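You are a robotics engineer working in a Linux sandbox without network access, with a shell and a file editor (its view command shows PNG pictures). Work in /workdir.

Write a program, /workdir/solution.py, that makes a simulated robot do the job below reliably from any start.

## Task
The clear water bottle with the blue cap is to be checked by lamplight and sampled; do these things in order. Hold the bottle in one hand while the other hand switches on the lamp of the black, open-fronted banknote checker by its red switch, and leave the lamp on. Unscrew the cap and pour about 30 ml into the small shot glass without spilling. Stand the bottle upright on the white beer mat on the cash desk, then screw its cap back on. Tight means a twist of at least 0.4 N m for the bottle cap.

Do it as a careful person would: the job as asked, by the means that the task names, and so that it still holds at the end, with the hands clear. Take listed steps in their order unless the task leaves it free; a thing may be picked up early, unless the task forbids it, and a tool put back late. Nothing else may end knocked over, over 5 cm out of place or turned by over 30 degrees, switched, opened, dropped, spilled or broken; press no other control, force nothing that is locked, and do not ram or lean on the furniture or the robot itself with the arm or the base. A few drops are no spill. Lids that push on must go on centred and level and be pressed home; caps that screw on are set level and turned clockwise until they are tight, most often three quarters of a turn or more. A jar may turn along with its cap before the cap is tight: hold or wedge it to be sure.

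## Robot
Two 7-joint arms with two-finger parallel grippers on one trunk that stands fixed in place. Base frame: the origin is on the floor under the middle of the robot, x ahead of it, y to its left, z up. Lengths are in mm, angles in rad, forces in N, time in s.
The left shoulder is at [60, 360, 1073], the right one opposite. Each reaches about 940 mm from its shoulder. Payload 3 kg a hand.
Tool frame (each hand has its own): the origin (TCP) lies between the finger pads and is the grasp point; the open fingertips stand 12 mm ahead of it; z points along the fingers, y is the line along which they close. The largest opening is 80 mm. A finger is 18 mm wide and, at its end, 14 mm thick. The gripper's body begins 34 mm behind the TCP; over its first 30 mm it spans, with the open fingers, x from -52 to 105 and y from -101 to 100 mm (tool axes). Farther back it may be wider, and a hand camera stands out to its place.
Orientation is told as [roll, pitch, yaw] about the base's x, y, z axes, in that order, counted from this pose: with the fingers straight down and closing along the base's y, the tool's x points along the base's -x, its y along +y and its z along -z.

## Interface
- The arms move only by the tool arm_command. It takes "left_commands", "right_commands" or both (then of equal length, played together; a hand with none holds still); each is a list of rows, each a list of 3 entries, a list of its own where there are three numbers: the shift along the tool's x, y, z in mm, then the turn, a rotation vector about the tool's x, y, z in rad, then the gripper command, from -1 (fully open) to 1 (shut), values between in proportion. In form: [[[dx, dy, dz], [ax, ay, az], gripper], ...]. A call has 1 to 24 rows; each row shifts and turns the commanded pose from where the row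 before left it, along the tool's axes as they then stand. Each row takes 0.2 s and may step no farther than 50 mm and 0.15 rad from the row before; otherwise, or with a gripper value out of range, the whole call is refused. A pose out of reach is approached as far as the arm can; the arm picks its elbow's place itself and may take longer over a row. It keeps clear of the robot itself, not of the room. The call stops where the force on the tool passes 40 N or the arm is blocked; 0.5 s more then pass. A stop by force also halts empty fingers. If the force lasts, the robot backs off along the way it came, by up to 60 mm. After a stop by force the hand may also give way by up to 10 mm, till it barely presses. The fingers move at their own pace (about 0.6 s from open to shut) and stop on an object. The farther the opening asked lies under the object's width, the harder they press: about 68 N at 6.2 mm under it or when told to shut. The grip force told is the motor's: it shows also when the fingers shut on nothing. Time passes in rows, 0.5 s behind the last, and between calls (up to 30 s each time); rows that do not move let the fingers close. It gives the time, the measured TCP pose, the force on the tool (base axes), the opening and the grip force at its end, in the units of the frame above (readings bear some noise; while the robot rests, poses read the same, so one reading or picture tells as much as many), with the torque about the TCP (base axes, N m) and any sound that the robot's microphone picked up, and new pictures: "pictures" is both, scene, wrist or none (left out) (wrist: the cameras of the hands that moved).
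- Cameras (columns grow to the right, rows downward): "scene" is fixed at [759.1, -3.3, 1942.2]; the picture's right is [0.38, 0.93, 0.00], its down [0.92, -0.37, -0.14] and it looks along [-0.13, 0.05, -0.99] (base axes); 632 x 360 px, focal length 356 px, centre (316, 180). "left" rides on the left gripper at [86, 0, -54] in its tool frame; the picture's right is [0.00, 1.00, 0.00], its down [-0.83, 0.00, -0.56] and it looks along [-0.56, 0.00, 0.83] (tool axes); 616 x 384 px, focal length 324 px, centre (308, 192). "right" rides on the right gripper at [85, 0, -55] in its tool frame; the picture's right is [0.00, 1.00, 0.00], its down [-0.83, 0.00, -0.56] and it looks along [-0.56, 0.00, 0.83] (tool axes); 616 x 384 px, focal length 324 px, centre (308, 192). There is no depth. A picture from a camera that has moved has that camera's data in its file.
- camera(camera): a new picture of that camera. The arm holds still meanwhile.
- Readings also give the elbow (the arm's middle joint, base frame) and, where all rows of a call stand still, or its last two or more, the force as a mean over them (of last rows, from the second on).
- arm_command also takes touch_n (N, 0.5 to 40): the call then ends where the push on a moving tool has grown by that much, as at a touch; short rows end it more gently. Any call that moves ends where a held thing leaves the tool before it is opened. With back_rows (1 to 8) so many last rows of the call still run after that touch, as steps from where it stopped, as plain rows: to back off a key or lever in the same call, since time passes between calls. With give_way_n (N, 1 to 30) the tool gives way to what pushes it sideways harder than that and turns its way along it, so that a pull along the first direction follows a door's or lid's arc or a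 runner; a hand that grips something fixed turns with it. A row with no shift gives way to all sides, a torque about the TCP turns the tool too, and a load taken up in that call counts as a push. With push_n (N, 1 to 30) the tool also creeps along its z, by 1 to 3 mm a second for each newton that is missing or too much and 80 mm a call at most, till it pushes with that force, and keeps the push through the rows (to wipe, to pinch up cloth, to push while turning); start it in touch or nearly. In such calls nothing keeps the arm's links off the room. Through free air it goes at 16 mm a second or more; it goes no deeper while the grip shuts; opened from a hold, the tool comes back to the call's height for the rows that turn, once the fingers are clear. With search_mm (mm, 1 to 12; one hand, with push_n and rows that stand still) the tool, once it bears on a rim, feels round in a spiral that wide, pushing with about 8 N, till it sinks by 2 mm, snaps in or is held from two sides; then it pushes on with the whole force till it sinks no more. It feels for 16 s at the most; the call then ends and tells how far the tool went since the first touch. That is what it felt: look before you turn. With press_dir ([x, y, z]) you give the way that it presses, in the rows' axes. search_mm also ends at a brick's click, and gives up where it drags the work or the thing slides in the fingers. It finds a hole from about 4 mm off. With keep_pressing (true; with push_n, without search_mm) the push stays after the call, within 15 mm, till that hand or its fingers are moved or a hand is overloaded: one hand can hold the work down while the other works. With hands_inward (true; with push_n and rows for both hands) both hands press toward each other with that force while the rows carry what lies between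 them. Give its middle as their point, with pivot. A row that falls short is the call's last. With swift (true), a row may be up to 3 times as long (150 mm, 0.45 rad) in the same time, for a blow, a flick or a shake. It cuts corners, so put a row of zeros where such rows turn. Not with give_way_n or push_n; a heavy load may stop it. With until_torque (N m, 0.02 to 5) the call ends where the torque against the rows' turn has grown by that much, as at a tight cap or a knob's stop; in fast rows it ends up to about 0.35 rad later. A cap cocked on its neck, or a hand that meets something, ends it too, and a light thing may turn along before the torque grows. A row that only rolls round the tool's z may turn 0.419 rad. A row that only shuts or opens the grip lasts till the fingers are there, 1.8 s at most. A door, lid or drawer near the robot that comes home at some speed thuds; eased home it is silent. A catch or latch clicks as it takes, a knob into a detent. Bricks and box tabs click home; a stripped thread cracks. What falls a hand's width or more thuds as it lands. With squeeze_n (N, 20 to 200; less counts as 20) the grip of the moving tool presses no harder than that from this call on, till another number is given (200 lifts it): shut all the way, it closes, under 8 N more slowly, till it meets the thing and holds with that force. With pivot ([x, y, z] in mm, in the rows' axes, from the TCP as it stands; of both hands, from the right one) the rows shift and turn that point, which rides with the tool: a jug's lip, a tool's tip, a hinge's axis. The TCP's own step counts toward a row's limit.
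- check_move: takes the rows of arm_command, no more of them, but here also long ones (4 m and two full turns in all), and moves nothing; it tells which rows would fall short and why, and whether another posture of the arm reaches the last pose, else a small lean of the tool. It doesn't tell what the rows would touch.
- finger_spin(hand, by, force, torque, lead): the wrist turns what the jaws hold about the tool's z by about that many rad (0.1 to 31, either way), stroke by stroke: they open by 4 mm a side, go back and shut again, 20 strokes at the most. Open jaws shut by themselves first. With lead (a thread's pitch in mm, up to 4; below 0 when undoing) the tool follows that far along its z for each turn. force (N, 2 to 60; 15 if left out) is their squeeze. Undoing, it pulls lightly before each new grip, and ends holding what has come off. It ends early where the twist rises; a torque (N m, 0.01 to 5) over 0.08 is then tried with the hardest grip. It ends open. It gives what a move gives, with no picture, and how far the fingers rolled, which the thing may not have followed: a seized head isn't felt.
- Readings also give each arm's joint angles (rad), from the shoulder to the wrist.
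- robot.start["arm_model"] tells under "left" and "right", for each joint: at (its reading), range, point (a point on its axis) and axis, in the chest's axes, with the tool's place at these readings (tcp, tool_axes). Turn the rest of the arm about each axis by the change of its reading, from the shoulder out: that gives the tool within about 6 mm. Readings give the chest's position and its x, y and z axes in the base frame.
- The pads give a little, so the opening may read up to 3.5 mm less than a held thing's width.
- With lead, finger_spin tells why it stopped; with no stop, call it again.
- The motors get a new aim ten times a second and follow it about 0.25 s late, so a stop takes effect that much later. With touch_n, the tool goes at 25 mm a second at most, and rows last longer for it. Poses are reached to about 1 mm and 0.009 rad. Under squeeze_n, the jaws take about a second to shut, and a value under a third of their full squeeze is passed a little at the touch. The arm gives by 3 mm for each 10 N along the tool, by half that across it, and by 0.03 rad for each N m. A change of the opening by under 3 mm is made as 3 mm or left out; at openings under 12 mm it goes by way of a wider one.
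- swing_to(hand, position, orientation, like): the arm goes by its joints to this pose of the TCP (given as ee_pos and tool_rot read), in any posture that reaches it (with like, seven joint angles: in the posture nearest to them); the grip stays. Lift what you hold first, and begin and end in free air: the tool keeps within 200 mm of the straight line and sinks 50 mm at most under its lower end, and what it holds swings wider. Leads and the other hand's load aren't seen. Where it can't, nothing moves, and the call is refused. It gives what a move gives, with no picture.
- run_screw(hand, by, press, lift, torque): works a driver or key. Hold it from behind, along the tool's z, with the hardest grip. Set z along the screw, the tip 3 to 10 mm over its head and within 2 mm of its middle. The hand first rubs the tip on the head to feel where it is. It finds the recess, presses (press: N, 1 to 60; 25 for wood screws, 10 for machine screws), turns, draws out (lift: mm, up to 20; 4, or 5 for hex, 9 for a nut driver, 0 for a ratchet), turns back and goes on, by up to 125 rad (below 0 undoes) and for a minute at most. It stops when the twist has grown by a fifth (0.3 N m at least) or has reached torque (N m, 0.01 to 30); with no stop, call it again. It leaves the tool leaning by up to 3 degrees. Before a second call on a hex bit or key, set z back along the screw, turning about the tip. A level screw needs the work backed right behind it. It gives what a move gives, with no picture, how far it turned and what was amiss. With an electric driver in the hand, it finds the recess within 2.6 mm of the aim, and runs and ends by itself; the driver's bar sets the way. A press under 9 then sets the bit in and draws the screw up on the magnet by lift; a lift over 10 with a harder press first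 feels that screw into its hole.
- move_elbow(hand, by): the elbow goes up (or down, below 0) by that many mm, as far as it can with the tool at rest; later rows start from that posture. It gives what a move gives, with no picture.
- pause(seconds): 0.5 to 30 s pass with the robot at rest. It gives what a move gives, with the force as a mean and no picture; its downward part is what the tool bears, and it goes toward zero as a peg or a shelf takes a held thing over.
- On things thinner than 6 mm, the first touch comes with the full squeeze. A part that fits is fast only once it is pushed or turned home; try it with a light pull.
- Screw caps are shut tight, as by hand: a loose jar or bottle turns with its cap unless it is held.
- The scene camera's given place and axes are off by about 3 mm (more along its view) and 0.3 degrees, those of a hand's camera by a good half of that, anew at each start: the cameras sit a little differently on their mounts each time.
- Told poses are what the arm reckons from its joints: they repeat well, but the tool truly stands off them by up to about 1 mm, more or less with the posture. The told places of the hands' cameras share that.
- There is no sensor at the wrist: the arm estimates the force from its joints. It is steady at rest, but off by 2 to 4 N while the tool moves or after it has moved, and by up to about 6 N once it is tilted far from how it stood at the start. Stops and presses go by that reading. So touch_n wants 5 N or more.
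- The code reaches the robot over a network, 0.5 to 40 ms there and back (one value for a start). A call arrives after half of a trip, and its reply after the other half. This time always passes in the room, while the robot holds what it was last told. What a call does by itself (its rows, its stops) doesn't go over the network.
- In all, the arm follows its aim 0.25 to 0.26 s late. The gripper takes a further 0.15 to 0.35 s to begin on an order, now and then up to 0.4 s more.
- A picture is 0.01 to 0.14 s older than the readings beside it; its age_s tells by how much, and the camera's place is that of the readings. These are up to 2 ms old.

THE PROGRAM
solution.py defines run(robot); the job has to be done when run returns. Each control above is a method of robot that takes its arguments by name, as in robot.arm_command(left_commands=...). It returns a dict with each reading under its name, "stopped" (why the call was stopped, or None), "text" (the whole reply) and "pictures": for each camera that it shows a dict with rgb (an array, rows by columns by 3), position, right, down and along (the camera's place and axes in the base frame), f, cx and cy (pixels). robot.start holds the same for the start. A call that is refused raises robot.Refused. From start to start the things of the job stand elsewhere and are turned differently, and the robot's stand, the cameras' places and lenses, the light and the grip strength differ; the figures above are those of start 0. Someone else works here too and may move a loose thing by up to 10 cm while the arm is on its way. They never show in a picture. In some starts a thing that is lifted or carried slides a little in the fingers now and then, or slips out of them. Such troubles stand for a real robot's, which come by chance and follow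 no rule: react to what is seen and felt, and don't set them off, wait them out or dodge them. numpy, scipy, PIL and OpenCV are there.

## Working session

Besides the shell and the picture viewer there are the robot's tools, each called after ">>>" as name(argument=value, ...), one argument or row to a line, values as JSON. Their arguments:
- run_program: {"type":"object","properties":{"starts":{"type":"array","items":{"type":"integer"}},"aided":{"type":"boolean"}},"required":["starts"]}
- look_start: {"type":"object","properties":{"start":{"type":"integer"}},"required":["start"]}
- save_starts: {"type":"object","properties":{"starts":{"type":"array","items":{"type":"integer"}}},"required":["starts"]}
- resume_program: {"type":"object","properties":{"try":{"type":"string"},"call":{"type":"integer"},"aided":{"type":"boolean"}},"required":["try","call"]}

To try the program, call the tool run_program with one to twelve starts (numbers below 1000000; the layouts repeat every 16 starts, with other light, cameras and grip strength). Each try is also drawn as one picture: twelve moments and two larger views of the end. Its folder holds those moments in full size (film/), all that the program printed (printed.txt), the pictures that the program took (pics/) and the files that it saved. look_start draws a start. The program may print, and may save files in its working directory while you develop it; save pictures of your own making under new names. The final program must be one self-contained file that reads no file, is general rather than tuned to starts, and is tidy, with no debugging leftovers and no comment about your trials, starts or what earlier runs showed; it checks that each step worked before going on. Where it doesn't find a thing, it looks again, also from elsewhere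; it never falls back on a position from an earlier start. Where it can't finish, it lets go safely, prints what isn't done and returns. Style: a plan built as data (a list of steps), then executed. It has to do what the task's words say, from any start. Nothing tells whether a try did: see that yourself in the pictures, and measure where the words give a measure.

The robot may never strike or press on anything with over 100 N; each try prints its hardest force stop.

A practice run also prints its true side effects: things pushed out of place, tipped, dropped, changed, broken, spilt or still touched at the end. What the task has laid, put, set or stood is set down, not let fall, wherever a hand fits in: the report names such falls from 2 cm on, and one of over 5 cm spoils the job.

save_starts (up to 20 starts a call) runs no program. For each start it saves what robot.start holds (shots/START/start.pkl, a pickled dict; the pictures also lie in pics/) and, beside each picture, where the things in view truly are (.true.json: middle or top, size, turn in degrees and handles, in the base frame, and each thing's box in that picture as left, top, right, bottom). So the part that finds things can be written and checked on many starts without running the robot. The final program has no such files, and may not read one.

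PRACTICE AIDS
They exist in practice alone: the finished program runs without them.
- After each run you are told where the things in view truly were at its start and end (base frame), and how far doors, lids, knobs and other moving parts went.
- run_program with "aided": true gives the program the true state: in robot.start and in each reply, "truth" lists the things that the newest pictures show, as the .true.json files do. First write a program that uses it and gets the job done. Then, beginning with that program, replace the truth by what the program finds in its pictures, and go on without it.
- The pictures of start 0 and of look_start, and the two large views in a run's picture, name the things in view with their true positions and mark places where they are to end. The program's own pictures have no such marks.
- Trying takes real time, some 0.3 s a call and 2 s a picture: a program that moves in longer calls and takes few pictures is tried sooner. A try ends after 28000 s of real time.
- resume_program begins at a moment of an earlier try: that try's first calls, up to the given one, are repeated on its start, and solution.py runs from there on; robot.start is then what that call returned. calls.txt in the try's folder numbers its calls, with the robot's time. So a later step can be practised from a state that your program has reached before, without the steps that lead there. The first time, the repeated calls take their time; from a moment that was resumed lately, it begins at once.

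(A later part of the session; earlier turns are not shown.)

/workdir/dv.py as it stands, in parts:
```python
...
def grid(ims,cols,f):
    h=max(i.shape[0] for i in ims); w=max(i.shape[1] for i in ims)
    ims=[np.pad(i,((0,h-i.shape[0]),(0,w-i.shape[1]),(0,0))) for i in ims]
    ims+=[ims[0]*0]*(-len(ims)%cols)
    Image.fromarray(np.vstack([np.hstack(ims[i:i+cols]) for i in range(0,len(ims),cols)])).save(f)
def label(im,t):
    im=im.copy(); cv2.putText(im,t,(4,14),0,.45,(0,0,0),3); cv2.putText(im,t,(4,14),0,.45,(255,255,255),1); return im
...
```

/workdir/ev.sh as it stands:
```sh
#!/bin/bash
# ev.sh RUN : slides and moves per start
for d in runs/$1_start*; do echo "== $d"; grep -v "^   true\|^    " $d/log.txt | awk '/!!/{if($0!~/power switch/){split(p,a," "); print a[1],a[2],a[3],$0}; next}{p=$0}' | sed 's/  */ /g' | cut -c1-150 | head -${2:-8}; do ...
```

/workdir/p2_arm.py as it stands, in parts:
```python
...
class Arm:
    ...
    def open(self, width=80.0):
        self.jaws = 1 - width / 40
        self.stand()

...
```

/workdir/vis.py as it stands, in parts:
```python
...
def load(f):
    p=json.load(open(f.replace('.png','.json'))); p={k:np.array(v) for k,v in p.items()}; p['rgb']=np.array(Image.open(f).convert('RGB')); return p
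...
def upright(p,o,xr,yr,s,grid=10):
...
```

```bash
cd /workdir && cat p3_job.py
```

```text
# ---------------------------------------------------------------- the job

LEFT_SHOULDER = np.array([60.0, 360.0, 1073.0])
STATION = np.array([370.0, -150.0])
LOOKOUTS = (((480, -200, 1280), 15), ((480, -20, 1300), 30), ((560, -260, 1260), 45), ((440, -60, 1330), -10))

# Postures for swing_to: a level left hand, a right hand pointing down, and a right hand at the switch
# with its wrist held high over the glass.
SIDEWAYS = (-0.3, 0.55, 0.5, 2.0, 1.8, 1.0, 0.6)
DOWNWARD = (0.1, -0.1, 0.2, 1.7, 0.0, 1.6, 0.2)
REACHING = (0.4, 1.0, -0.3, 1.0, 0.8, 0.45, -0.5)

# The last joint's readings between which the right hand turns the cap.
WOUND, UNWOUND = 100.0, -190.0

# Where the neck's ring lies in the left tool's frame with a good grip, and how far the cap's middle
# stands ahead of the right tool.
NECK_IN_HAND = np.array([RING_H - GRASP_H, 0.0, 2.5])
CAP_AHEAD = -1.0

CARRY_AZIMUTH, POUR_AZIMUTH = -85.0, -105.0
LOW, HIGH, OVER_BOTTLE = DESK + 26, DESK + GLASS_H + 35, DESK + 315
DRY_TILT, LAST_TILT = 68.0, 100.0
FIRM, GENTLE = 200, 40


class Job:
    """What is known of the desk, and the steps that work on it."""

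    def __init__(self, robot):
        self.link = Link(robot)
        self.left, self.right = Arm(self.link, "left"), Arm(self.link, "right")
        self.first_views = [View(robot.start["pictures"][c]) for c in ("right", "left", "scene")]
        self.bottle = self.glass = self.mat = self.lever = None
        self.neck = NECK_IN_HAND
        self.capped = True
        self.level = FLOOR_H

    # ---- looking

    def seek(self, what, find, views=()):
        """Where a thing is: in the given views, as the cameras stand, or from one lookout after another."""
        def fresh_views():
            yield from views
            yield from (self.link.look(camera) for camera in ("scene", "left"))
            for place, azimuth in LOOKOUTS:
                self.right.rise(OVER_BOTTLE)
                self.right.swing(place, tool_axes(azimuth), DOWNWARD)
                yield from (self.link.look(camera) for camera in ("right", "scene"))

        for view in fresh_views():
            place = find(view)
            if place is not None:
                return place
        raise Trouble(f"the {what} is not to be seen")

    def view_of(self, target, dip, distance):
        """A picture of a point from the right camera, which keeps to the robot's side of the desk."""
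        away = target[:2] - STATION
        distance = max(distance, (np.linalg.norm(away) - 250) / np.cos(np.radians(dip)))
        self.right.move(*viewing_pose(target, azimuth_of(away), dip, distance))
        return self.right.look()

    def survey(self):
        self.bottle = self.seek("bottle", lambda view: find_bottle(view, True), self.first_views)
        self.glass = self.seek("shot glass", find_glass, self.first_views)
        self.mat = self.seek("beer mat", find_mat, self.first_views)
        self.lever = self.seek("lamp's switch", find_lever, self.first_views)

    def check_glass(self):
        """See where the glass stands now, so that the bottle can pass it."""
        view = self.view_of(self.glass + GLASS_H * UP, 45, 340)
        self.glass = self.seek("shot glass", lambda view: find_glass(view, self.glass, 130), [view])

    # ---- the bottle in the left hand

    def on_bottle(self, height):
        """The point of the held bottle's axis at a height over its base."""
        place, axes = self.left.pose()
        return place + axes @ (self.neck + [height - RING_H, 0, 0])

    def hand_pose(self, point, height, azimuth=CARRY_AZIMUTH, tilt=0.0):
        """The left tool's pose that puts the bottle's axis, at a height over its base, on a point."""
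        axes = turn(np.cross(UP, heading(POUR_AZIMUTH)), tilt) @ tool_axes(azimuth, 0, camera_up=True)
        return point - axes @ (self.neck + [height - RING_H, 0, 0]), axes

    def note_top(self, point, height):
        """Take over where the held bottle's axis was seen at a height over its base."""
        self.neck = self.neck + self.left.pose()[1].T @ (point - self.on_bottle(height))

    def measure_grip(self, view):
        """See where the bottle's top is, between the planes of the finger pads."""
        mark, height = top_mark(self.capped)
        axes = self.left.pose()[1]
        top = find_mark(view, mark, self.on_bottle(height), 40, axes[:, 0], axes.T[[0, 2]])
        if top is not None:
            self.note_top(top, height)
        return top

    def see_top(self):
        views = (self.view_of(self.on_bottle(RING_H), dip, 195) for dip in (24, 36, 12))
        if all(self.measure_grip(view) is None for view in views):
            raise Trouble("the top of the bottle is not to be seen")

    def grasp_pose(self, back, lift=0.0):
        """The left tool's pose some way before the standing bottle, coming from the desk's free side."""
        azimuth = azimuth_of(self.bottle - LEFT_SHOULDER) - np.interp(self.bottle[0], [650, 730], [40, 30])
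        place, axes = self.hand_pose(self.bottle + lift * UP, 0, max(azimuth, CARRY_AZIMUTH))
        return place - back * axes[:, 2], axes

    def pick_up(self):
        self.clear_left()
        self.neck = NECK_IN_HAND
        self.left.swing(*self.grasp_pose(120, 310), SIDEWAYS)
        for _ in range(3):
            self.left.move(*self.grasp_pose(120, 170))
            expected = self.bottle
            self.bottle = self.seek("bottle", lambda view: find_bottle(view, self.capped, expected, 130),
                                    [self.left.look()])
            if gap(self.bottle, expected) < 15:
                break
        for back in (110, 65):
            self.left.move(*self.grasp_pose(back))
            seen = find_on_desk(self.left.look(), BAND, BAND_H, self.bottle, 15)
            if seen is None:
                raise Trouble("the bottle is not in front of the hand")
            self.bottle = seen
        self.grip_bottle()

    def grip_bottle(self, force=FIRM):
        self.neck = NECK_IN_HAND
        self.left.move(*self.hand_pose(self.bottle, 0, azimuth_of(self.left.axes[:, 2])), speed=50)
        self.left.shut(force)
        if not self.left.holds(2 * BOTTLE_R):
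            raise Trouble("the fingers did not shut on the bottle")

    def set_down(self):
        """Lower the bottle until it stands, and open the fingers round it."""
        if self.tilt() > 10:
            raise Trouble("the bottle is not upright")
        self.bottle = at_height(self.on_bottle(0), DESK)
        if self.left.read("width") > 15:
            lowest = at_height(self.left.place, DESK + GRASP_H - 15)
            if not self.left.move(lowest, speed=10, touch_n=5):
                raise Trouble("the bottle does not come to stand")
        self.left.open()

    def regrip(self, force=FIRM):
        """Stand the bottle down, give it room to right itself, and take it where it is then seen."""
        self.set_down()
        self.left.move(self.left.place - 12 * self.left.axes[:, 2], speed=30)
        self.note_top(self.bottle, 0)
        self.see_top()
        self.bottle = at_height(self.on_bottle(0), DESK)
        self.grip_bottle(force)

    def hold_bottle(self):
        """Have the bottle well in the left hand and clear of the desk, picking it up or gripping it anew."""
        if not self.left.holds(2 * BOTTLE_R):
            self.pick_up()
        for _ in range(4):
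            self.left.rise(self.left.place[2] + LOW - self.on_bottle(0)[2], speed=30)
            if not self.left.holds(2 * BOTTLE_R):
                raise Trouble("the bottle has slipped out of the fingers")
            self.see_top()
            raised, _, outward = self.neck - NECK_IN_HAND
            if raised > -10 and -8 < outward < 5:
                return
            self.regrip()
        raise Trouble("the bottle keeps sliding in the fingers")

    def carry(self, place, azimuth=CARRY_AZIMUTH):
        """Carry the upright bottle to above a place, by the desk's clear front: over the glass if that is
        in the way, or else low and feeling for a drag."""
        way = [self.on_bottle(0), at_height(place, LOW)]
        if way[0][0] > 720 and gap(*way) > 60:
            way.insert(1, at_height((700, way[0][1]), LOW))
        passed = np.vstack([np.linspace(a, b, 40) for a, b in zip(way, way[1:])])
        low = min(gap(p, self.glass) for p in passed) > BOTTLE_R + RIM_R + 20
        options = {"speed": 22, "touch_n": 8} if low else {"speed": 70}
        z = LOW if low else HIGH
        stops = [(at_height(p, z), azimuth_of(self.left.axes[:, 2])) for p in way[:-1]]
        for stop, facing in stops + [(at_height(place, z), azimuth), (way[-1], azimuth)]:
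            if np.linalg.norm(stop - self.on_bottle(0)) > 6:
                if self.left.move(*self.hand_pose(stop, 0, facing), **options):
                    raise Trouble("the bottle has touched something on its way")

    def clear_left(self):
        if self.left.jaws > 0:
            self.set_down()
        if self.left.place[2] < OVER_BOTTLE:
            self.left.move(self.left.place - 100 * heading(azimuth_of(self.left.axes[:, 2])), speed=80)
            self.left.rise(DESK + 420)

    def clear_right(self):
        """Take the right hand away from where it worked, with its wrist unwound."""
        if self.capped and self.right.jaws > 0:
            self.right.open(56)
        if self.right.place[2] < DESK + 200:
            self.right.move(self.right.place - 50 * self.right.axes[:, 2], speed=80)
        self.right.rise(OVER_BOTTLE, speed=80)
        if abs(self.right.wrist()) > 60:
            self.right.roll_to(0)
        if self.right.place[0] > 500:
            self.right.move((480, min(self.right.place[1], -150), self.right.place[2]))

    # ---- the lamp

    def light_lamp(self):
        axes = tool_axes(20, 40)

        def finger_at(ahead, z):
            """The tool's place with its fingers' upper front edge so far past the lever's middle."""
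            return at_height(self.lever + [ahead, 0, 0], z) - 15 * heading(20)

        self.right.rise(OVER_BOTTLE)
        self.right.swing(finger_at(-100, LEVER_Z + 110), axes, REACHING)
        self.right.shut(40)
        self.carry(self.lever + [-210, 150, 0], -70)
        for extra in (0, 3, 6, 9, 12):
            view = self.right.look()
            if lamp_glows(view, self.lever):
                break
            lever = find_lever(view)
            if lever is None:
                self.lever = self.seek("lamp's switch", find_lever)
                raise Trouble("the switch is not where it was")
            self.lever = lever
            if not self.left.holds(2 * BOTTLE_R):
                raise Trouble("the bottle has slipped out of the fingers")
            self.right.move(finger_at(-48, LEVER_Z - 27), axes)
            self.right.move(finger_at(-5 + extra / 2, LEVER_Z - 27), speed=40)
            self.right.move(finger_at(-5 + extra / 2, LEVER_Z - 20), speed=20)
            self.right.move(finger_at(-8 + extra / 2, LEVER_Z - 2 + extra), speed=15, touch_n=12)
            self.right.move(finger_at(-48, LEVER_Z - 6), speed=50)
            self.right.move(finger_at(-100, LEVER_Z + 110), axes)
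        else:
            raise Trouble("the lamp does not light")
        self.right.move(LOOKOUTS[0][0], tool_axes(20))
        self.right.swing(LOOKOUTS[0][0], tool_axes(30), DOWNWARD)

    # ---- the cap

    def sight_top(self, wrists):
        """Go over the bottle and see its top from two sides, so that the error of the camera's mount cancels."""
        mark, height = top_mark(self.capped)
        guess = self.on_bottle(height)
        self.right.rise(guess[2] + 62)
        self.right.move(guess + 62 * UP, tool_axes(30))
        rays = []
        for wrist in wrists:
            self.right.roll_to(wrist)
            view = self.right.look()
            found = find_mark(view, mark, guess, 30)
            if found is None:
                raise Trouble("the top of the bottle is not to be seen")
            rays.append((view.position, found))
        top = meeting_point(rays)
        self.note_top(top, height)
        return top

    def free_spot(self, *things, room):
        """A place on the desk's front strip, before the robot, with room round it."""
        spots = [np.array([600.0, y, DESK]) for y in sorted(range(-200, 161, 10), key=abs)]
        return max(spots, key=lambda spot: min(room, *(gap(spot, thing) for thing in things)))

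    def grip_cap(self, middle):
        self.right.settle(middle + CAP_AHEAD * UP, self.right.plumb(), speed=30)
        self.right.shut(FIRM)
        self.check_cap()

    def check_cap(self):
        if not self.right.holds(2 * CAP_R):
            raise Trouble("the cap is not between the fingers")

    def unscrew(self):
        self.carry(self.free_spot(self.glass, room=110))
        self.hold_bottle()
        self.right.open(56)
        cap = self.sight_top((WOUND - 180, WOUND))
        self.right.settle(cap + 30 * UP, self.right.plumb())
        self.grip_cap(cap)
        self.right.roll(-180, advance=-1.5, step=12)
        for _ in range(2):
            self.right.call("finger_spin", hand="right", by=-12, force=30, lead=-3)
            if self.right.holds(2 * CAP_R):
                break
        self.right.shut(FIRM)
        if self.right.move(self.right.place + 16 * UP, speed=20, touch_n=10):
            raise Trouble("the cap has not come off")
        self.right.rise(OVER_BOTTLE, speed=60)
        self.check_cap()
        self.capped = False

    # ---- the sample

    def pouring_pose(self, tilt):
        """The mouth nears the glass as the bottle tilts, and stays as low as the bottle's heel allows."""
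        t = np.radians(tilt)
        clearance = np.interp(tilt, [0, 40, DRY_TILT], [LOW, LOW, DESK + 16])
        z = max(DESK + GLASS_H + 24, clearance + MOUTH_H * np.cos(t) + BOTTLE_R * np.sin(t))
        short = np.interp(tilt, [0, DRY_TILT], [110, 3])
        return self.hand_pose(at_height(self.glass, z) - short * heading(POUR_AZIMUTH), MOUTH_H, tilt=tilt)

    def tilt(self):
        return np.degrees(np.arccos(min(self.left.axes[2, 0], 1)))

    def tilt_to(self, tilt, seconds):
        start = self.tilt()
        offset = self.left.place - self.pouring_pose(start)[0]

        def path(k):
            place, axes = self.pouring_pose(start + k * (tilt - start))
            return place + (1 - k) * offset, axes

        self.left.glide(path, seconds)

    def watching_pose(self, height):
        """The right camera beside the glass, clear of the bottle, looking nearly level at a height over it."""
        return viewing_pose(self.glass + height * UP, np.interp(self.glass[0], [600, 650], [45, 27]), 4, 165)

    def see_glass(self, view):
        glass = find_glass(view, self.glass, 20)
        if glass is None:
            raise Trouble("the shot glass is not where it was")
        self.glass = glass

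    def bring_to_glass(self):
        """Tilt the bottle toward the glass, short of pouring, until its neck is seen where it should be."""
        self.carry(self.glass - 110 * heading(POUR_AZIMUTH))
        self.hold_bottle()
        self.right.move(*self.watching_pose(135))
        self.see_glass(self.right.look())
        self.left.move(*self.pouring_pose(0), speed=40)
        self.tilt_to(35, 3)
        self.tilt_to(DRY_TILT, 4)
        for _ in range(3):
            view = self.right.look()
            self.see_glass(view)
            if self.measure_grip(view) is None or np.linalg.norm(self.neck - NECK_IN_HAND) > 14:
                raise Trouble("the bottle has slid in the fingers")
            before = self.left.place
            self.left.move(*self.pouring_pose(DRY_TILT), speed=10, spin=4)
            if np.linalg.norm(self.left.place - before) < 8:
                return
        raise Trouble("the bottle's mouth does not come over the glass")

    def run_water(self, measure):
        """Tilt on by little steps whenever no water runs, until what is on its way makes up the sample."""
        readings = [measure()] * 4
        while readings[-1] + 0.7 * (readings[-1] - readings[-3]) < SAMPLE_ML - 0.5:
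            if self.tilt() > LAST_TILT:
                raise Trouble("no water comes")
            if readings[-1] - readings[-4] < 1.5:
                self.tilt_to(self.tilt() + (0.6 if readings[-1] < 4 else 0.25), 0.4)
            time.sleep(0.3)
            readings.append(min(measure(), readings[-1] + 8))
        self.tilt_to(self.tilt() - 6, 0.8)

    def pour(self):
        if millilitres(self.level) > SAMPLE_ML - 5:
            return
        self.bring_to_glass()
        self.right.move(*self.watching_pose(82))
        before, old_level = self.right.look(), self.level

        def measure():
            view = self.right.look()
            if find_on_desk(view, LOW_RIM, GLASS_H, self.glass, 6) is None:
                raise Trouble("the shot glass is not where it was")
            self.level = water_level(view, before, self.glass, old_level)
            return millilitres(self.level)

        for _ in range(3):
            self.run_water(measure)
            self.link.wait(1.5)
            if measure() > SAMPLE_ML - 5:
                break
            self.tilt_to(self.tilt() + 5, 3)
        else:
            raise Trouble("the sample is too small")
        print(f"The glass holds about {millilitres(self.level):.0f} ml.")
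        self.upend()
        self.clear_right()

    def upend(self):
        """Bring a tilted bottle upright."""
        for tilt in (45, 0):
            if self.tilt() > tilt + 5:
                self.tilt_to(tilt, 3)

    # ---- the mat

    def mat_under_bottle(self):
        return find_on_desk(self.view_of(self.mat, 40, 380), MAT_FRONT, MAT_H, self.on_bottle(0), 20)

    def stand_on_mat(self):
        self.carry(self.mat)
        self.hold_bottle()
        mat = self.mat_under_bottle()
        if mat is None:
            self.carry((600, max(self.mat[1] + 190, self.glass[1] + 110)))
            self.mat = self.seek("beer mat", find_mat, [self.view_of(self.mat, 55, 400)])
            raise Trouble("the beer mat is not where it was")
        self.mat = mat
        self.left.settle(*self.hand_pose(at_height(mat, LOW), 0), speed=40)
        self.regrip(GENTLE)
        mat = self.mat_under_bottle()
        if mat is None or gap(mat, self.bottle) > 10:
            raise Trouble("the bottle does not stand in the middle of the beer mat")

    def start_thread(self):
        """Set the cap on the neck, grip it anew where it sits, and turn it most of the way down."""
        self.check_cap()
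        seat = at_height(self.sight_top((UNWOUND + 180, UNWOUND)), DESK + MAT_H + CAP_H + 3)
        self.right.settle(seat + 28 * UP, self.right.plumb(), speed=30)
        if not self.right.move(seat - 8 * UP, speed=12, touch_n=5):
            raise Trouble("the cap does not meet the neck")
        self.right.stand(5, push_n=6, search_mm=7)
        if self.right.place[2] > seat[2] + 11:
            raise Trouble("the cap does not sink over the neck")
        self.right.open(44)
        self.grip_cap(seat)
        self.right.roll(240, step=12, push_n=5, until_torque=0.5)
        if self.right.wrist() < UNWOUND + 180:
            self.right.roll_to(UNWOUND, advance=-3)
            raise Trouble("the cap sits askew")
        if not self.right.move(self.right.place + 10 * UP, speed=10, touch_n=7):
            raise Trouble("the cap has not caught its thread")
        self.capped = True
        return seat - 3 * UP

    def screw_on(self):
        cap = self.sight_top((WOUND - 180, WOUND)) if self.capped else self.start_thread()
        for _ in range(5):
            self.right.open(44)
            self.right.roll_to(WOUND - 100)
            self.grip_cap(cap)
            if self.right.roll(100, step=5, until_torque=TIGHT_NM) and self.right.wrist() < WOUND - 80:
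                return
        raise Trouble("the cap does not get tight")

    def clear_hands(self):
        self.clear_right()
        self.left.open()
        self.clear_left()
        top = find_bottle(self.view_of(self.mat + CAP_H * UP, 40, 300), True, self.mat, 30)
        if top is None or gap(top, self.mat) > 20:
            raise Trouble("the shut bottle is not to be seen on the beer mat")

    # ---- when something goes wrong

    def recover(self):
        self.upend()
        self.clear_right()

    def lay_cap_down(self):
        if not self.capped and self.right.holds(2 * CAP_R):
            spot = self.free_spot(self.glass, self.bottle, room=170)
            self.right.move(at_height(spot, OVER_BOTTLE), tool_axes(0))
            self.right.move(spot + 35 * UP, speed=80)
            self.right.move(spot + 5 * UP, speed=10, touch_n=5)
            self.right.open(44)
            self.right.rise(OVER_BOTTLE, speed=80)

    def let_go(self):
        """Leave the bottle standing, the cap on the desk if it is off, and the hands clear."""
        for part in (self.upend, self.clear_right, self.clear_left, self.lay_cap_down):
            try:
                part()
            except Trouble as trouble:
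                print(f"letting go: {trouble}")


# ---------------------------------------------------------------- the plan

Step = namedtuple("Step", "name do needs")
READY_TO_CARRY = (Job.hold_bottle, Job.check_glass)

PLAN = [
    Step("find the bottle, the glass, the mat and the switch", Job.survey, ()),
    Step("hold the bottle and switch on the lamp", Job.light_lamp, READY_TO_CARRY),
    Step("unscrew the cap", Job.unscrew, READY_TO_CARRY),
    Step("pour the sample", Job.pour, (Job.clear_right, *READY_TO_CARRY)),
    Step("stand the bottle on the mat", Job.stand_on_mat, READY_TO_CARRY),
    Step("screw the cap on", Job.screw_on, ()),
    Step("clear the hands", Job.clear_hands, ()),
]
ATTEMPTS = 4


def carry_out(job, step):
    """Try a step until it has worked, and tell whether it has."""
    for attempt in range(ATTEMPTS):
        try:
            if attempt:
                job.recover()
            for need in step.needs:
                need(job)
            step.do(job)
            return True
        except Trouble as trouble:
            print(f"{step.name}: {trouble}")
    return False


def run(robot):
    job = Job(robot)
    for index, step in enumerate(PLAN):
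        if not carry_out(job, step):
            job.let_go()
            print("Not done: " + "; ".join(rest.name for rest in PLAN[index:]))
            return
    print("Done.")
```

```bash
cd /workdir && cat dev.py x3.py x4.py st.py tv8.py dv.py
```

```text
# ======================= DEV ONLY =======================
import pickle, sys, time
np.set_printoptions(precision=1, suppress=True, linewidth=200)
_REL = {}; _LOG = open("log.txt", "w"); _T = {}; _N = [0]; _JOB = [None]
def _p(*a): print(*a, file=_LOG, flush=True)
def _who():
    f = sys._getframe(2); names = []
    while f:
        if isinstance(f.f_locals.get("self"), Job) and f.f_code.co_name not in ("fresh_views", "<genexpr>"): names.append(f"{f.f_code.co_name}:{f.f_lineno}")
        f = f.f_back
    return "/".join(names[::-1])
def _truth(r):
    for t in r.get("truth") or []:
        if "coin" in t["name"] or "token" in t["name"]: continue
        old = _T.get(t["name"]); _T[t["name"]] = t
        if (t["name"] not in ("water bottle", "bottle cap") or (t["name"] == "water bottle" and _JOB[0].left.jaws < 0)) and old and np.abs(np.array(old["centre"]) - t["centre"]).max() > 1.5:
            _p("   !! MOVED", t["name"], old["centre"], "->", t["centre"], t.get("now", ""))
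    out = []; j = _JOB[0]; names = [t["name"] for t in r.get("truth") or []]
    for n, arm in (("water bottle", j.left), ("bottle cap", j.right)):
        if n in names:
            p, R = arm.pose(); t = _T[n]; rel = R.T @ (np.array(t["centre"]) - p)
            out += [n[-6:], np.array(t["centre"], int), "tilt", t["tilt"], "yaw", t["yaw"], ("in hand %s" % rel) if np.linalg.norm(rel) < 40 else ""]
    if out: _p("   true", *out)
    for n in ("water bottle", "bottle cap"):
        if n in names:
            arm = j.left if n == "water bottle" else j.right
            p, R = arm.pose(); rel = R.T @ (np.array(_T[n]["centre"]) - p); held = arm.jaws > 0 and np.linalg.norm(rel) < 60
            old = _REL.get(n)
            if old is not None and arm.jaws > 0 and np.linalg.norm(rel - old) > 2.8: _p("   !! SLID", n, old, "->", rel)
            _REL[n] = rel if held else None
_call0 = Link.call
def _call(self, control, **a):
    who = _who(); _N[0] += 1
    try: s = _call0(self, control, **a)
    except Trouble as e: _p(_N[0], who, control, "REFUSED", e); raise
    r = self.readings; h = a.get("hand") or ("left" if "left_commands" in a else "right")
    extra = [l for l in r["text"].split("\n") if not l.startswith(("clock", "left_", "right_", "chest")) and "joints allow" not in l and l.strip()]
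    _p(_N[0], "t%.1f" % r["clock"], who, control[:5], h[0], np.array(r[h + "_ee_pos"]), "F", np.array(r[h + "_ft_force"]), "Tz", r[h + "_ft_torque"][2], "w", r["left_width"], r["right_width"],
       "q", np.array(r[h + "_joint angles"]), extra or "")
    if _WATCH: _N[0] += 1; _truth(self.robot.camera(camera="scene"))
    return s
Link.call = _call
def _look(self, camera):
    who = _who(); _N[0] += 1
    r = self.robot.camera(camera=camera); _p(_N[0], who, "look", camera); _truth(r)
    j = _JOB[0]
    pickle.dump(dict(pic=r["pictures"][camera], truth=dict(_T), who=who, readings={k: v for k, v in self.readings.items() if k not in ("pictures", "arm_model")},
                     state={k: v for k, v in vars(j).items() if isinstance(v, (np.ndarray, float, bool))}), open("%03d_%s.pkl" % (_N[0], camera), "wb"))
    return View(r["pictures"][camera])
Link.look = _look
_NAMES = {id(m): n for n, m in list(globals().items()) if isinstance(m, Mark)}
_find0 = find_mark
def find_mark(view, mark, guess, reach, axis=UP, plane=LEVEL):
    v = _find0(view, mark, guess, reach, axis, plane); n = _NAMES.get(id(mark), "?")
    thing, dz = dict(MAT=("beer mat", 1), MAT_FRONT=("beer mat", 1), RIM=("shot glass", 30), BAND=("water bottle", BAND_H - 119), RING=("water bottle", RING_H - 119)).get(n, ("bottle cap", 0))
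    err = v - _T[thing]["centre"] - dz * axis if v is not None and thing in _T else ""
    _p("    find", n, v, "score %.2f" % getattr(view, "score", -1), "err", err); return v
def _spy(name):
    f0 = globals()[name]
    def f(*a, **k):
        v = f0(*a, **k); _p("   ", name, np.round(np.array(v, float), 1) if v is not None else None); return v
    globals()[name] = f
for _n in ("find_lever", "water_level", "lamp_glows", "meeting_point"): _spy(_n)
_WATCH = False
_init0 = Job.__init__
def _init(self, robot):
    _init0(self, robot); _JOB[0] = self; _truth(robot.start)
Job.__init__ = _init
def resume_job(robot, ljaws=1.0, rjaws=-1.0, **state):
    j = Job.__new__(Job); _JOB[0] = j
    robot.start.setdefault("pictures", {})
    for c in ("right", "left", "scene"): robot.start["pictures"][c] = robot.camera(camera=c)["pictures"][c]
    _init(j, robot); j.left.jaws, j.right.jaws = ljaws, rjaws
    for k, v in state.items(): setattr(j, k, np.array(v, float) if isinstance(v, (list, tuple)) else v)
    return j
_WATCH = True
ATTEMPTS = 2
_WATCH = True
ATTEMPTS = 3
def _levelpic(self):
    p = self.on_bottle(138)
    self.right.move(*viewing_pose(p, azimuth_of(p[:2] - STATION), 0, 185)); self.link.wait(1.5); self.right.look(); self.right.rise(1180)
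Job.levelpic = _levelpic
_bring0 = Job.bring_to_glass
def _bring(self):
    self.carry(self.glass - 110 * heading(POUR_AZIMUTH)); self.levelpic(); _bring0(self)
Job.bring_to_glass = _bring
def _after(self): self.levelpic()
PLAN.insert(4, Step("levelpic", _after, ()))
import pickle,sys,glob,numpy as np
fs=[f for f in sorted(glob.glob(f'runs/{sys.argv[1]}/*.pkl')) if int(f.split('/')[-1][:3])<=int(sys.argv[2])]
s=pickle.load(open(fs[-1],'rb'))['state']
print(', '.join(f"{k}={v if isinstance(v,bool) else np.round(v,2).tolist()}" for k,v in s.items()))
from dv import *
import os
def pourpics(d):
    out=[]
    for f in sorted(glob.glob(d+'/*_right.pkl')):
        k=pickle.load(open(f,'rb'))
        if k['who'].startswith('pour') and 'bring' not in k['who']: k['n']=int(os.path.basename(f)[:3]); out.append(k)
    return out
if __name__=='__main__':
    ims=[]
    for d in sorted(glob.glob(f'runs/{sys.argv[1]}_start*')):
        P=pourpics(d)
        if not P: continue
        gl=P[-1]['state']['glass']; b=View(P[0]['pic'])
        L=[water_level(View(p['pic']),b,gl,FLOOR_H) for p in P[1:]]
        print(d[9:],' '.join('%.1f:%.0f'%(p['state']['tilt'],millilitres(l)) for p,l in zip(P[1:],L) if l>FLOOR_H+.5))
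        im=zoomglass(P[-1]['pic'],gl,[(L[-1],inner_radius(L[-1]),(255,0,255))],s=int(sys.argv[2]) if len(sys.argv)>2 else 5,gain=1.4,xr=(-30,30),yr=(-8,70))
        ims.append(label(im,d[9:]+' %.1f'%L[-1]))
    grid(ims,5,'v/levels.png')
import pickle,json,time,sys,glob
from vis import load,upright,save
from PIL import Image
exec(open('p0_head.py').read()+open('p1_vision.py').read()+open('p2_arm.py').read())
np.set_printoptions(precision=1,suppress=True,linewidth=180)
def overlay(pic,centre,half,pts=(),mask='blue',size=460):
    v=View(pic); c=v.project(centre); h=half/v.pixel_size(centre); s=size/(2*h)
    M=np.array([[s,0,-s*(c[0]-h)],[0,s,-s*(c[1]-h)]])
    im=cv2.warpAffine(np.asarray(pic['rgb']),M,(size,size),flags=cv2.INTER_CUBIC)
    if mask:
        m=cv2.warpAffine(getattr(v,mask).astype(np.uint8),M,(size,size),flags=cv2.INTER_NEAREST)
        cs,_=cv2.findContours(m,cv2.RETR_LIST,cv2.CHAIN_APPROX_NONE); cv2.drawContours(im,cs,-1,(0,255,0),1)
    if len(pts):
        for u in v.project(pts): cv2.circle(im,tuple(np.round(M@[u[0],u[1],1]).astype(int).tolist()),1,(255,0,255),-1)
    return im
def grid(ims,cols,f):
    h=max(i.shape[0] for i in ims); w=max(i.shape[1] for i in ims)
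    ims=[np.pad(i,((0,h-i.shape[0]),(0,w-i.shape[1]),(0,0))) for i in ims]
    ims+=[ims[0]*0]*(-len(ims)%cols)
    Image.fromarray(np.vstack([np.hstack(ims[i:i+cols]) for i in range(0,len(ims),cols)])).save(f)
def label(im,t):
    im=im.copy(); cv2.putText(im,t,(4,14),0,.45,(0,0,0),3); cv2.putText(im,t,(4,14),0,.45,(255,255,255),1); return im
def K(run,n):
    f=glob.glob(f'runs/{run:03d}_*/{n:03d}_*.pkl')[0]; d=pickle.load(open(f,'rb')); d['T']={k:np.array(v['centre']) for k,v in d['truth'].items()}; return d
def toolR(r,h): return Rotation.from_euler('xyz',r[h+'_tool_rot']).as_matrix()@FINGERS_DOWN
def ringpts(c,r,n=60):
    a=np.arange(n)[:,None]*2*np.pi/n; return np.asarray(c,float)+r*np.c_[np.cos(a),np.sin(a),0*a]
def zoomglass(pic,gl,levels=(),s=9,gain=1.6,xr=(-27,27),yr=(-8,68)):
    v=View(pic); im=np.clip(upright(pic,gl,xr,yr,s)*gain,0,255).astype(np.uint8)
    d=unit(at_height(gl-v.position,0)); e=np.array([d[1],-d[0],0])
    for h,r,col in levels:
        for p in ringpts(gl+h*UP,r,40):
            t=((gl-v.position)@d)/((p-v.position)@d); q=v.position+t*(p-v.position)-gl
            cv2.circle(im,(int((q@e-xr[0])*s),int((yr[1]-q[2])*s)),1,col,-1)
    return im
```

```bash
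cd /workdir && ls runs | tail -12; cat runs/019_start11/printed.txt | head; grep -n "clear_hands\|clear_right" runs/019_start11/log.txt | tail -12 | cut -c1-420; cat x5.py x6.py | head -60
```

```text
015_start1
015_start10
015_start13
015_start7
016_start7
017_start7
018_start7
019_start11
019_start14
019_start26
019_start29
019_start7
The glass holds about 30 ml.
clear the hands: the right hand fell short of its aim
clear the hands: the right hand fell short of its aim
clear the hands: the right hand fell short of its aim
letting go: the right hand fell short of its aim
Not done: clear the hands
134:101 t110.2 clear_right:613 arm_c r [ 600.1   60.7 1214.6] F [ 0.3 -0.2 -1.2] Tz -0.02 w 68.5 31.8 q [ 0.6  0.5  0.1  1.  -0.   1.6 -0.1] 
136:103 t112.6 clear_right:615 arm_c r [ 477.5 -148.9 1216. ] F [ 0.  -0.6 -0.4] Tz 0.1 w 68.5 31.8 q [ 0.4 -0.3  0.   2.   0.   1.4 -0.3] 
388:228 t187.3 pour:794/clear_right:610 arm_c r [ 536.2 -123.1 1059.2] F [ 2.5 -0.1 -1.7] Tz 0.01 w 68.5 31.8 q [ 1.4 -0.3 -1.   2.7 -0.  -0.3 -0.3] 
390:230 t189.9 pour:794/clear_right:611 arm_c r [ 536.1 -122.4 1214.1] F [ 0.1  0.1 -2.9] Tz -0.11 w 68.5 31.8 q [ 0.9 -0.5 -0.4  2.5 -0.   0.2 -0.2] 
392:232 t191.2 pour:794/clear_right:615 arm_c r [ 478.9 -149.6 1215.1] F [ 1.5 -0.2 -1.5] Tz -0.09 w 68.5 31.8 q [ 0.8 -0.7 -0.3  2.7 -0.1  0.2 -0.2] 
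507:329 t283.6 clear_hands:854/clear_right:608 arm_c r [ 567.8  162.3 1132.9] F [ 0.1 -1.4  0.3] Tz 0.01 w 68.5 55.8 q [ 0.9  0.6 -0.2  1.   0.1  1.5  0.1] 
509:331 t285.3 clear_hands:854/clear_right:611 arm_c r [ 567.5  161.1 1192.9] F [-0.7 -0.4 -0.8] Tz -0.12 w 68.5 55.8 q [ 0.8  0.9 -0.2  0.4  0.1  1.9  0.1] ['right hand out of reach, approached as far as the arm can: row 5 (row 5: the arm is stretched; short by 16.0 mm and 0.0 rad)']
511:333 t286.0 recover:865/clear_right:611 arm_c r [ 567.   160.3 1194.8] F [ 0.3 -0.6 -1.6] Tz 0.01 w 68.5 55.8 q [ 0.8  0.8 -0.2  0.5  0.1  1.8  0.1] ['right hand out of reach, approached as far as the arm can: row 1 (row 1: the arm is stretched; short by 9.0 mm and 0.0 rad)']
513:335 t286.8 recover:865/clear_right:611 arm_c r [ 565.9  160.4 1197.2] F [ 0.8 -0.3 -1.1] Tz -0.01 w 68.5 55.8 q [ 0.8  0.8 -0.2  0.5  0.1  1.8  0.1] ['right hand out of reach, approached as far as the arm can: row 1 (row 1: the arm is stretched; short by 8.0 mm and 0.0 rad)']
515:337 t287.6 let_go:880/clear_right:611 arm_c r [ 565.6  159.2 1199.2] F [ 0.8 -0.6 -1.6] Tz -0.03 w 68.5 55.8 q [ 0.8  0.8 -0.2  0.5  0.1  1.8  0.1] ['right hand out of reach, approached as far as the arm can: row 1 (row 1: the arm is stretched; short by 7.0 mm and 0.0 rad)']
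_WATCH = True
def run(robot):
    j = Job(robot); j.survey(); j.hold_bottle()
    for k in range(4):
        j.regrip(); j.hold_bottle()
    j.check_glass()
    clear = Job.clear_right; Job.clear_right = lambda s: None
    j.unscrew()
    r = j.right; r.roll_to(-90); top = r.place - 16 * UP
    for k in range(7):
        r.move(top + 70 * UP, speed=60)
        if not r.holds(2 * CAP_R): print("cap lost in lift", k); j.link.wait(1); break
        r.move(top + 16 * UP, speed=60); r.move(top - 8 * UP, speed=12, touch_n=5)
        r.open(56); r.settle(top); r.shut()
_WATCH = False
def tr(j):
    _truth(j.link.robot.camera(camera="scene")); t = _T["water bottle"]; p, R = j.left.pose()
    return R.T @ (np.array(t["centre"]) - p), round(t["yaw"] - azimuth_of(R[:, 2]), 0), t["tilt"]
def run(robot):
    j = resume_job(robot, ljaws=-1.0)
    az = azimuth_of(j.left.axes[:, 2])
    for f in (200, 40):
      for k in range(14):
        j.left.move(*j.hand_pose(at_height(_T["water bottle"]["centre"], DESK), 0, az + 3 - 1.7 * k))
        j.left.shut(f); j.left.rise(j.left.place[2] + 8); w = float(j.left.read("width"))
        j.set_down(); print(f, w, *tr(j))
```

```bash
cd /workdir && ./ev.sh 019; for d in runs/019_start*; do echo $d; cat $d/printed.txt | head -8; tail -1 $d/calls.txt | cut -c1-100; done; ls runs/019_start11 | head -20
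```

```text
== runs/019_start11
341 t289.8 let_go:880/clear_left:600/set_down:556 !! MOVED water bottle [566.0, 162.0, 1021.0] -> [562.0, 162.0, 1021.0] 
== runs/019_start14
267 t209.7 stand_on_mat:817/regrip:560/set_down:556 !! MOVED water bottle [602.0, -177.0, 1021.0] -> [597.0, -177.0, 1021.0] 
339 t277.6 clear_hands:855 !! MOVED water bottle [604.0, -176.0, 1021.0] -> [602.0, -175.0, 1021.0] 
== runs/019_start26
308 t254.5 stand_on_mat:817/regrip:560/set_down:556 !! MOVED water bottle [647.0, 28.0, 1021.0] -> [652.0, 28.0, 1021.0] 
310 t255.5 stand_on_mat:817/regrip:561 !! MOVED water bottle [652.0, 28.0, 1021.0] -> [653.0, 33.0, 1021.0] 
378 t323.1 clear_hands:855 !! MOVED water bottle [644.0, 32.0, 1021.0] -> [645.0, 30.0, 1021.0] 
== runs/019_start29
16 t15.3 hold_bottle:572 !! SLID water bottle [ 1.4 -0.8 3.9] -> [-13.7 -1. 4.3]
365 t286.5 clear_hands:855 !! MOVED water bottle [671.0, -204.0, 1021.0] -> [670.0, -207.0, 1021.0] 
== runs/019_start7
16 t18.0 hold_bottle:572 !! SLID water bottle [1. 0.3 2.8] -> [-23.3 -0.5 4.1]
23 t24.7 hold_bottle:579/regrip:560/set_down:556 !! MOVED water bottle [795.0, 172.0, 1020.0] -> [799.0, 175.0, 1019.0] 
25 t25.6 hold_bottle:579/regrip:561 !! MOVED water bottle [799.0, 175.0, 1019.0] -> [797.0, 177.0, 1019.0] 
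321 t258.7 stand_on_mat:817/regrip:560/set_down:556 !! MOVED water bottle [608.0, -79.0, 1022.0] -> [608.0, -84.0, 1021.0] 
runs/019_start11
The glass holds about 30 ml.
clear the hands: the right hand fell short of its aim
clear the hands: the right hand fell short of its aim
clear the hands: the right hand fell short of its aim
letting go: the right hand fell short of its aim
Not done: clear the hands
346 294.5 s camera
runs/019_start14
The glass holds about 32 ml.
Done.
347 283.8 s camera
runs/019_start26
The glass holds about 29 ml.
levelpic: the right hand fell short of its aim
levelpic: the right hand fell short of its aim
Done.
386 329.4 s camera
runs/019_start29
The glass holds about 30 ml.
Done.
373 292.8 s camera
runs/019_start7
The glass holds about 25 ml.
Done.
401 319.2 s camera
005_left.pkl
008_left.pkl
011_left.pkl
020_right.pkl
023_right.pkl
038_right.pkl
051_right.pkl
058_right.pkl
061_right.pkl
068_right.pkl
075_right.pkl
078_right.pkl
107_right.pkl
110_right.pkl
117_right.pkl
122_right.pkl
125_right.pkl
132_right.pkl
137_right.pkl
138_right.pkl
```

```bash
cd /workdir && cat tv16.py; cat vis.py | head -50; python3 - <<'E'
import pickle,glob
for d in sorted(glob.glob('runs/019_start*')):
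    for f in sorted(glob.glob(d+'/*_right.pkl')):
        k=pickle.load(open(f,'rb'))
        if 'levelpic' in k['who']: print(f,k['who'],k['truth']['water bottle']['centre'],k['truth']['water bottle']['tilt'])
print(k['truth']['water bottle'], k['truth']['shot glass'])
E
```

```text
from dv import *
ims=[]
for st,ns in (('1',(97,105,236,244)),('29',(99,110,234,242))):
  for n in ns:
    f=glob.glob(f'runs/014_start{st}/{n:03d}_right.pkl')[0]
    d=pickle.load(open(f,'rb'))
    c=np.array(d['truth']['water bottle']['centre'],float)-[0,0,119]
    im=upright(d['pic'],c,(-42,42),(105,180),3.8)
    ims.append(label(np.clip(im*1.3,0,255).astype(np.uint8),f[9:-10]))
grid(ims,4,'v/caps.png')
import numpy as np, cv2, pickle, json
from PIL import Image
def proj(p,X):
    d=np.asarray(X,float)-p['position']; z=d@np.asarray(p['along'])
    return np.stack([p['cx']+p['f']*(d@np.asarray(p['right']))/z,p['cy']+p['f']*(d@np.asarray(p['down']))/z],-1)
def ray(p,u,v):
    d=np.asarray(p['along'])+np.asarray(p['right'])*(u-p['cx'])/p['f']+np.asarray(p['down'])*(v-p['cy'])/p['f']; return d/np.linalg.norm(d)
def load(f):
    p=json.load(open(f.replace('.png','.json'))); p={k:np.array(v) for k,v in p.items()}; p['rgb']=np.array(Image.open(f).convert('RGB')); return p
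def plane(p,o,ex,ey,xr,yr,s):
    xs=np.arange(xr[0],xr[1],1/s); ys=np.arange(yr[1],yr[0],-1/s)
    X=np.asarray(o,float)+xs[None,:,None]*ex+ys[:,None,None]*ey
    uv=(proj(p,X)-0.5).astype(np.float32)
    return cv2.remap(p['rgb'],uv[...,0],uv[...,1],cv2.INTER_CUBIC)
def upright(p,o,xr,yr,s,grid=10):
    d=np.asarray(o,float)-p['position']; d[2]=0; d/=np.linalg.norm(d)
    im=plane(p,o,np.array([d[1],-d[0],0]),np.array([0,0,1.]),xr,yr,s).copy()
    if grid:
        for z in range(int(np.ceil(yr[0]/grid))*grid,int(yr[1]),grid):
            y=int((yr[1]-z)*s); cv2.line(im,(0,y),(12,y),(0,255,255),1); cv2.putText(im,str(z),(14,y+4),0,.35,(0,255,255))
        for x in range(int(np.ceil(xr[0]/grid))*grid,int(xr[1]),grid):
            u=int((x-xr[0])*s); cv2.line(im,(u,0),(u,10 if x else 20),(0,255,255),1)
    return im
def save(f,*ims):
    h=max(i.shape[0] for i in ims)
    Image.fromarray(np.hstack([np.pad(i,((0,h-i.shape[0]),(0,0),(0,0))) for i in ims])).save(f)
runs/019_start11/117_right.pkl pour:773/_bring:1010/_levelpic:1006 [648.0, 50.0, 1048.0] 0
runs/019_start11/238_right.pkl _after:1012/_levelpic:1006 [651.0, 51.0, 1043.0] 0
runs/019_start14/107_right.pkl pour:773/_bring:1010/_levelpic:1006 [680.0, 29.0, 1048.0] 0
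runs/019_start14/242_right.pkl _after:1012/_levelpic:1006 [678.0, 28.0, 1046.0] 0
runs/019_start26/113_right.pkl pour:773/_bring:1010/_levelpic:1006 [658.0, 1.0, 1047.0] 1
runs/019_start26/272_right.pkl _after:1012/_levelpic:1006 [657.0, 2.0, 1049.0] 1
runs/019_start26/287_right.pkl _after:1012/_levelpic:1006 [657.0, 2.0, 1049.0] 1
runs/019_start29/133_right.pkl pour:773/_bring:1010/_levelpic:1006 [593.0, -109.0, 1046.0] 1
runs/019_start29/274_right.pkl _after:1012/_levelpic:1006 [593.0, -109.0, 1046.0] 0
runs/019_start7/137_right.pkl pour:773/_bring:1010/_levelpic:1006 [725.0, -130.0, 1047.0] 1
runs/019_start7/298_right.pkl _after:1012/_levelpic:1006 [724.0, -129.0, 1046.0] 2
{'name': 'water bottle', 'centre': [607.0, -84.0, 1021.0], 'size': [70.0, 70.0, 238.0], 'yaw': -42.0, 'tilt': 0, 'foot_top_z': [902.0, 1140.0]} {'name': 'shot glass', 'centre': [693.0, -236.0, 930.0], 'size': [48.0, 46.0, 60.0], 'yaw': 152.0, 'tilt': 0, 'foot_top_z': [900.0, 960.0]}
```

```bash
cd /workdir && cat > tv18.py <<'E'
from dv import *
ims=[]
for row in (0,1):
  for st,ns in (('11',(117,238)),('14',(107,242)),('29',(133,274)),('7',(137,298))):
    n=ns[row]
    f=glob.glob(f'runs/019_start{st}/{n:03d}_right.pkl')[0]
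    d=pickle.load(open(f,'rb'))
    c=np.array(d['truth']['water bottle']['centre'],float)-[0,0,119]
    im=upright(d['pic'],c,(-40,40),(108,172),5.5,grid=5)
    print(st,n,d['pic']['position'][2]-c[2])
    ims.append(label(np.clip(im*1.3,0,255).astype(np.uint8),'        '+f[9:-10]))
grid(ims,4,'v/caps.png')
E
python3 tv18.py
```

```text
11 117 136.5999999999999
14 107 136.4000000000001
29 133 139.79999999999995
7 137 138.5
11 238 140.5
14 242 137.0999999999999
29 274 137.5999999999999
7 298 139.4000000000001
```

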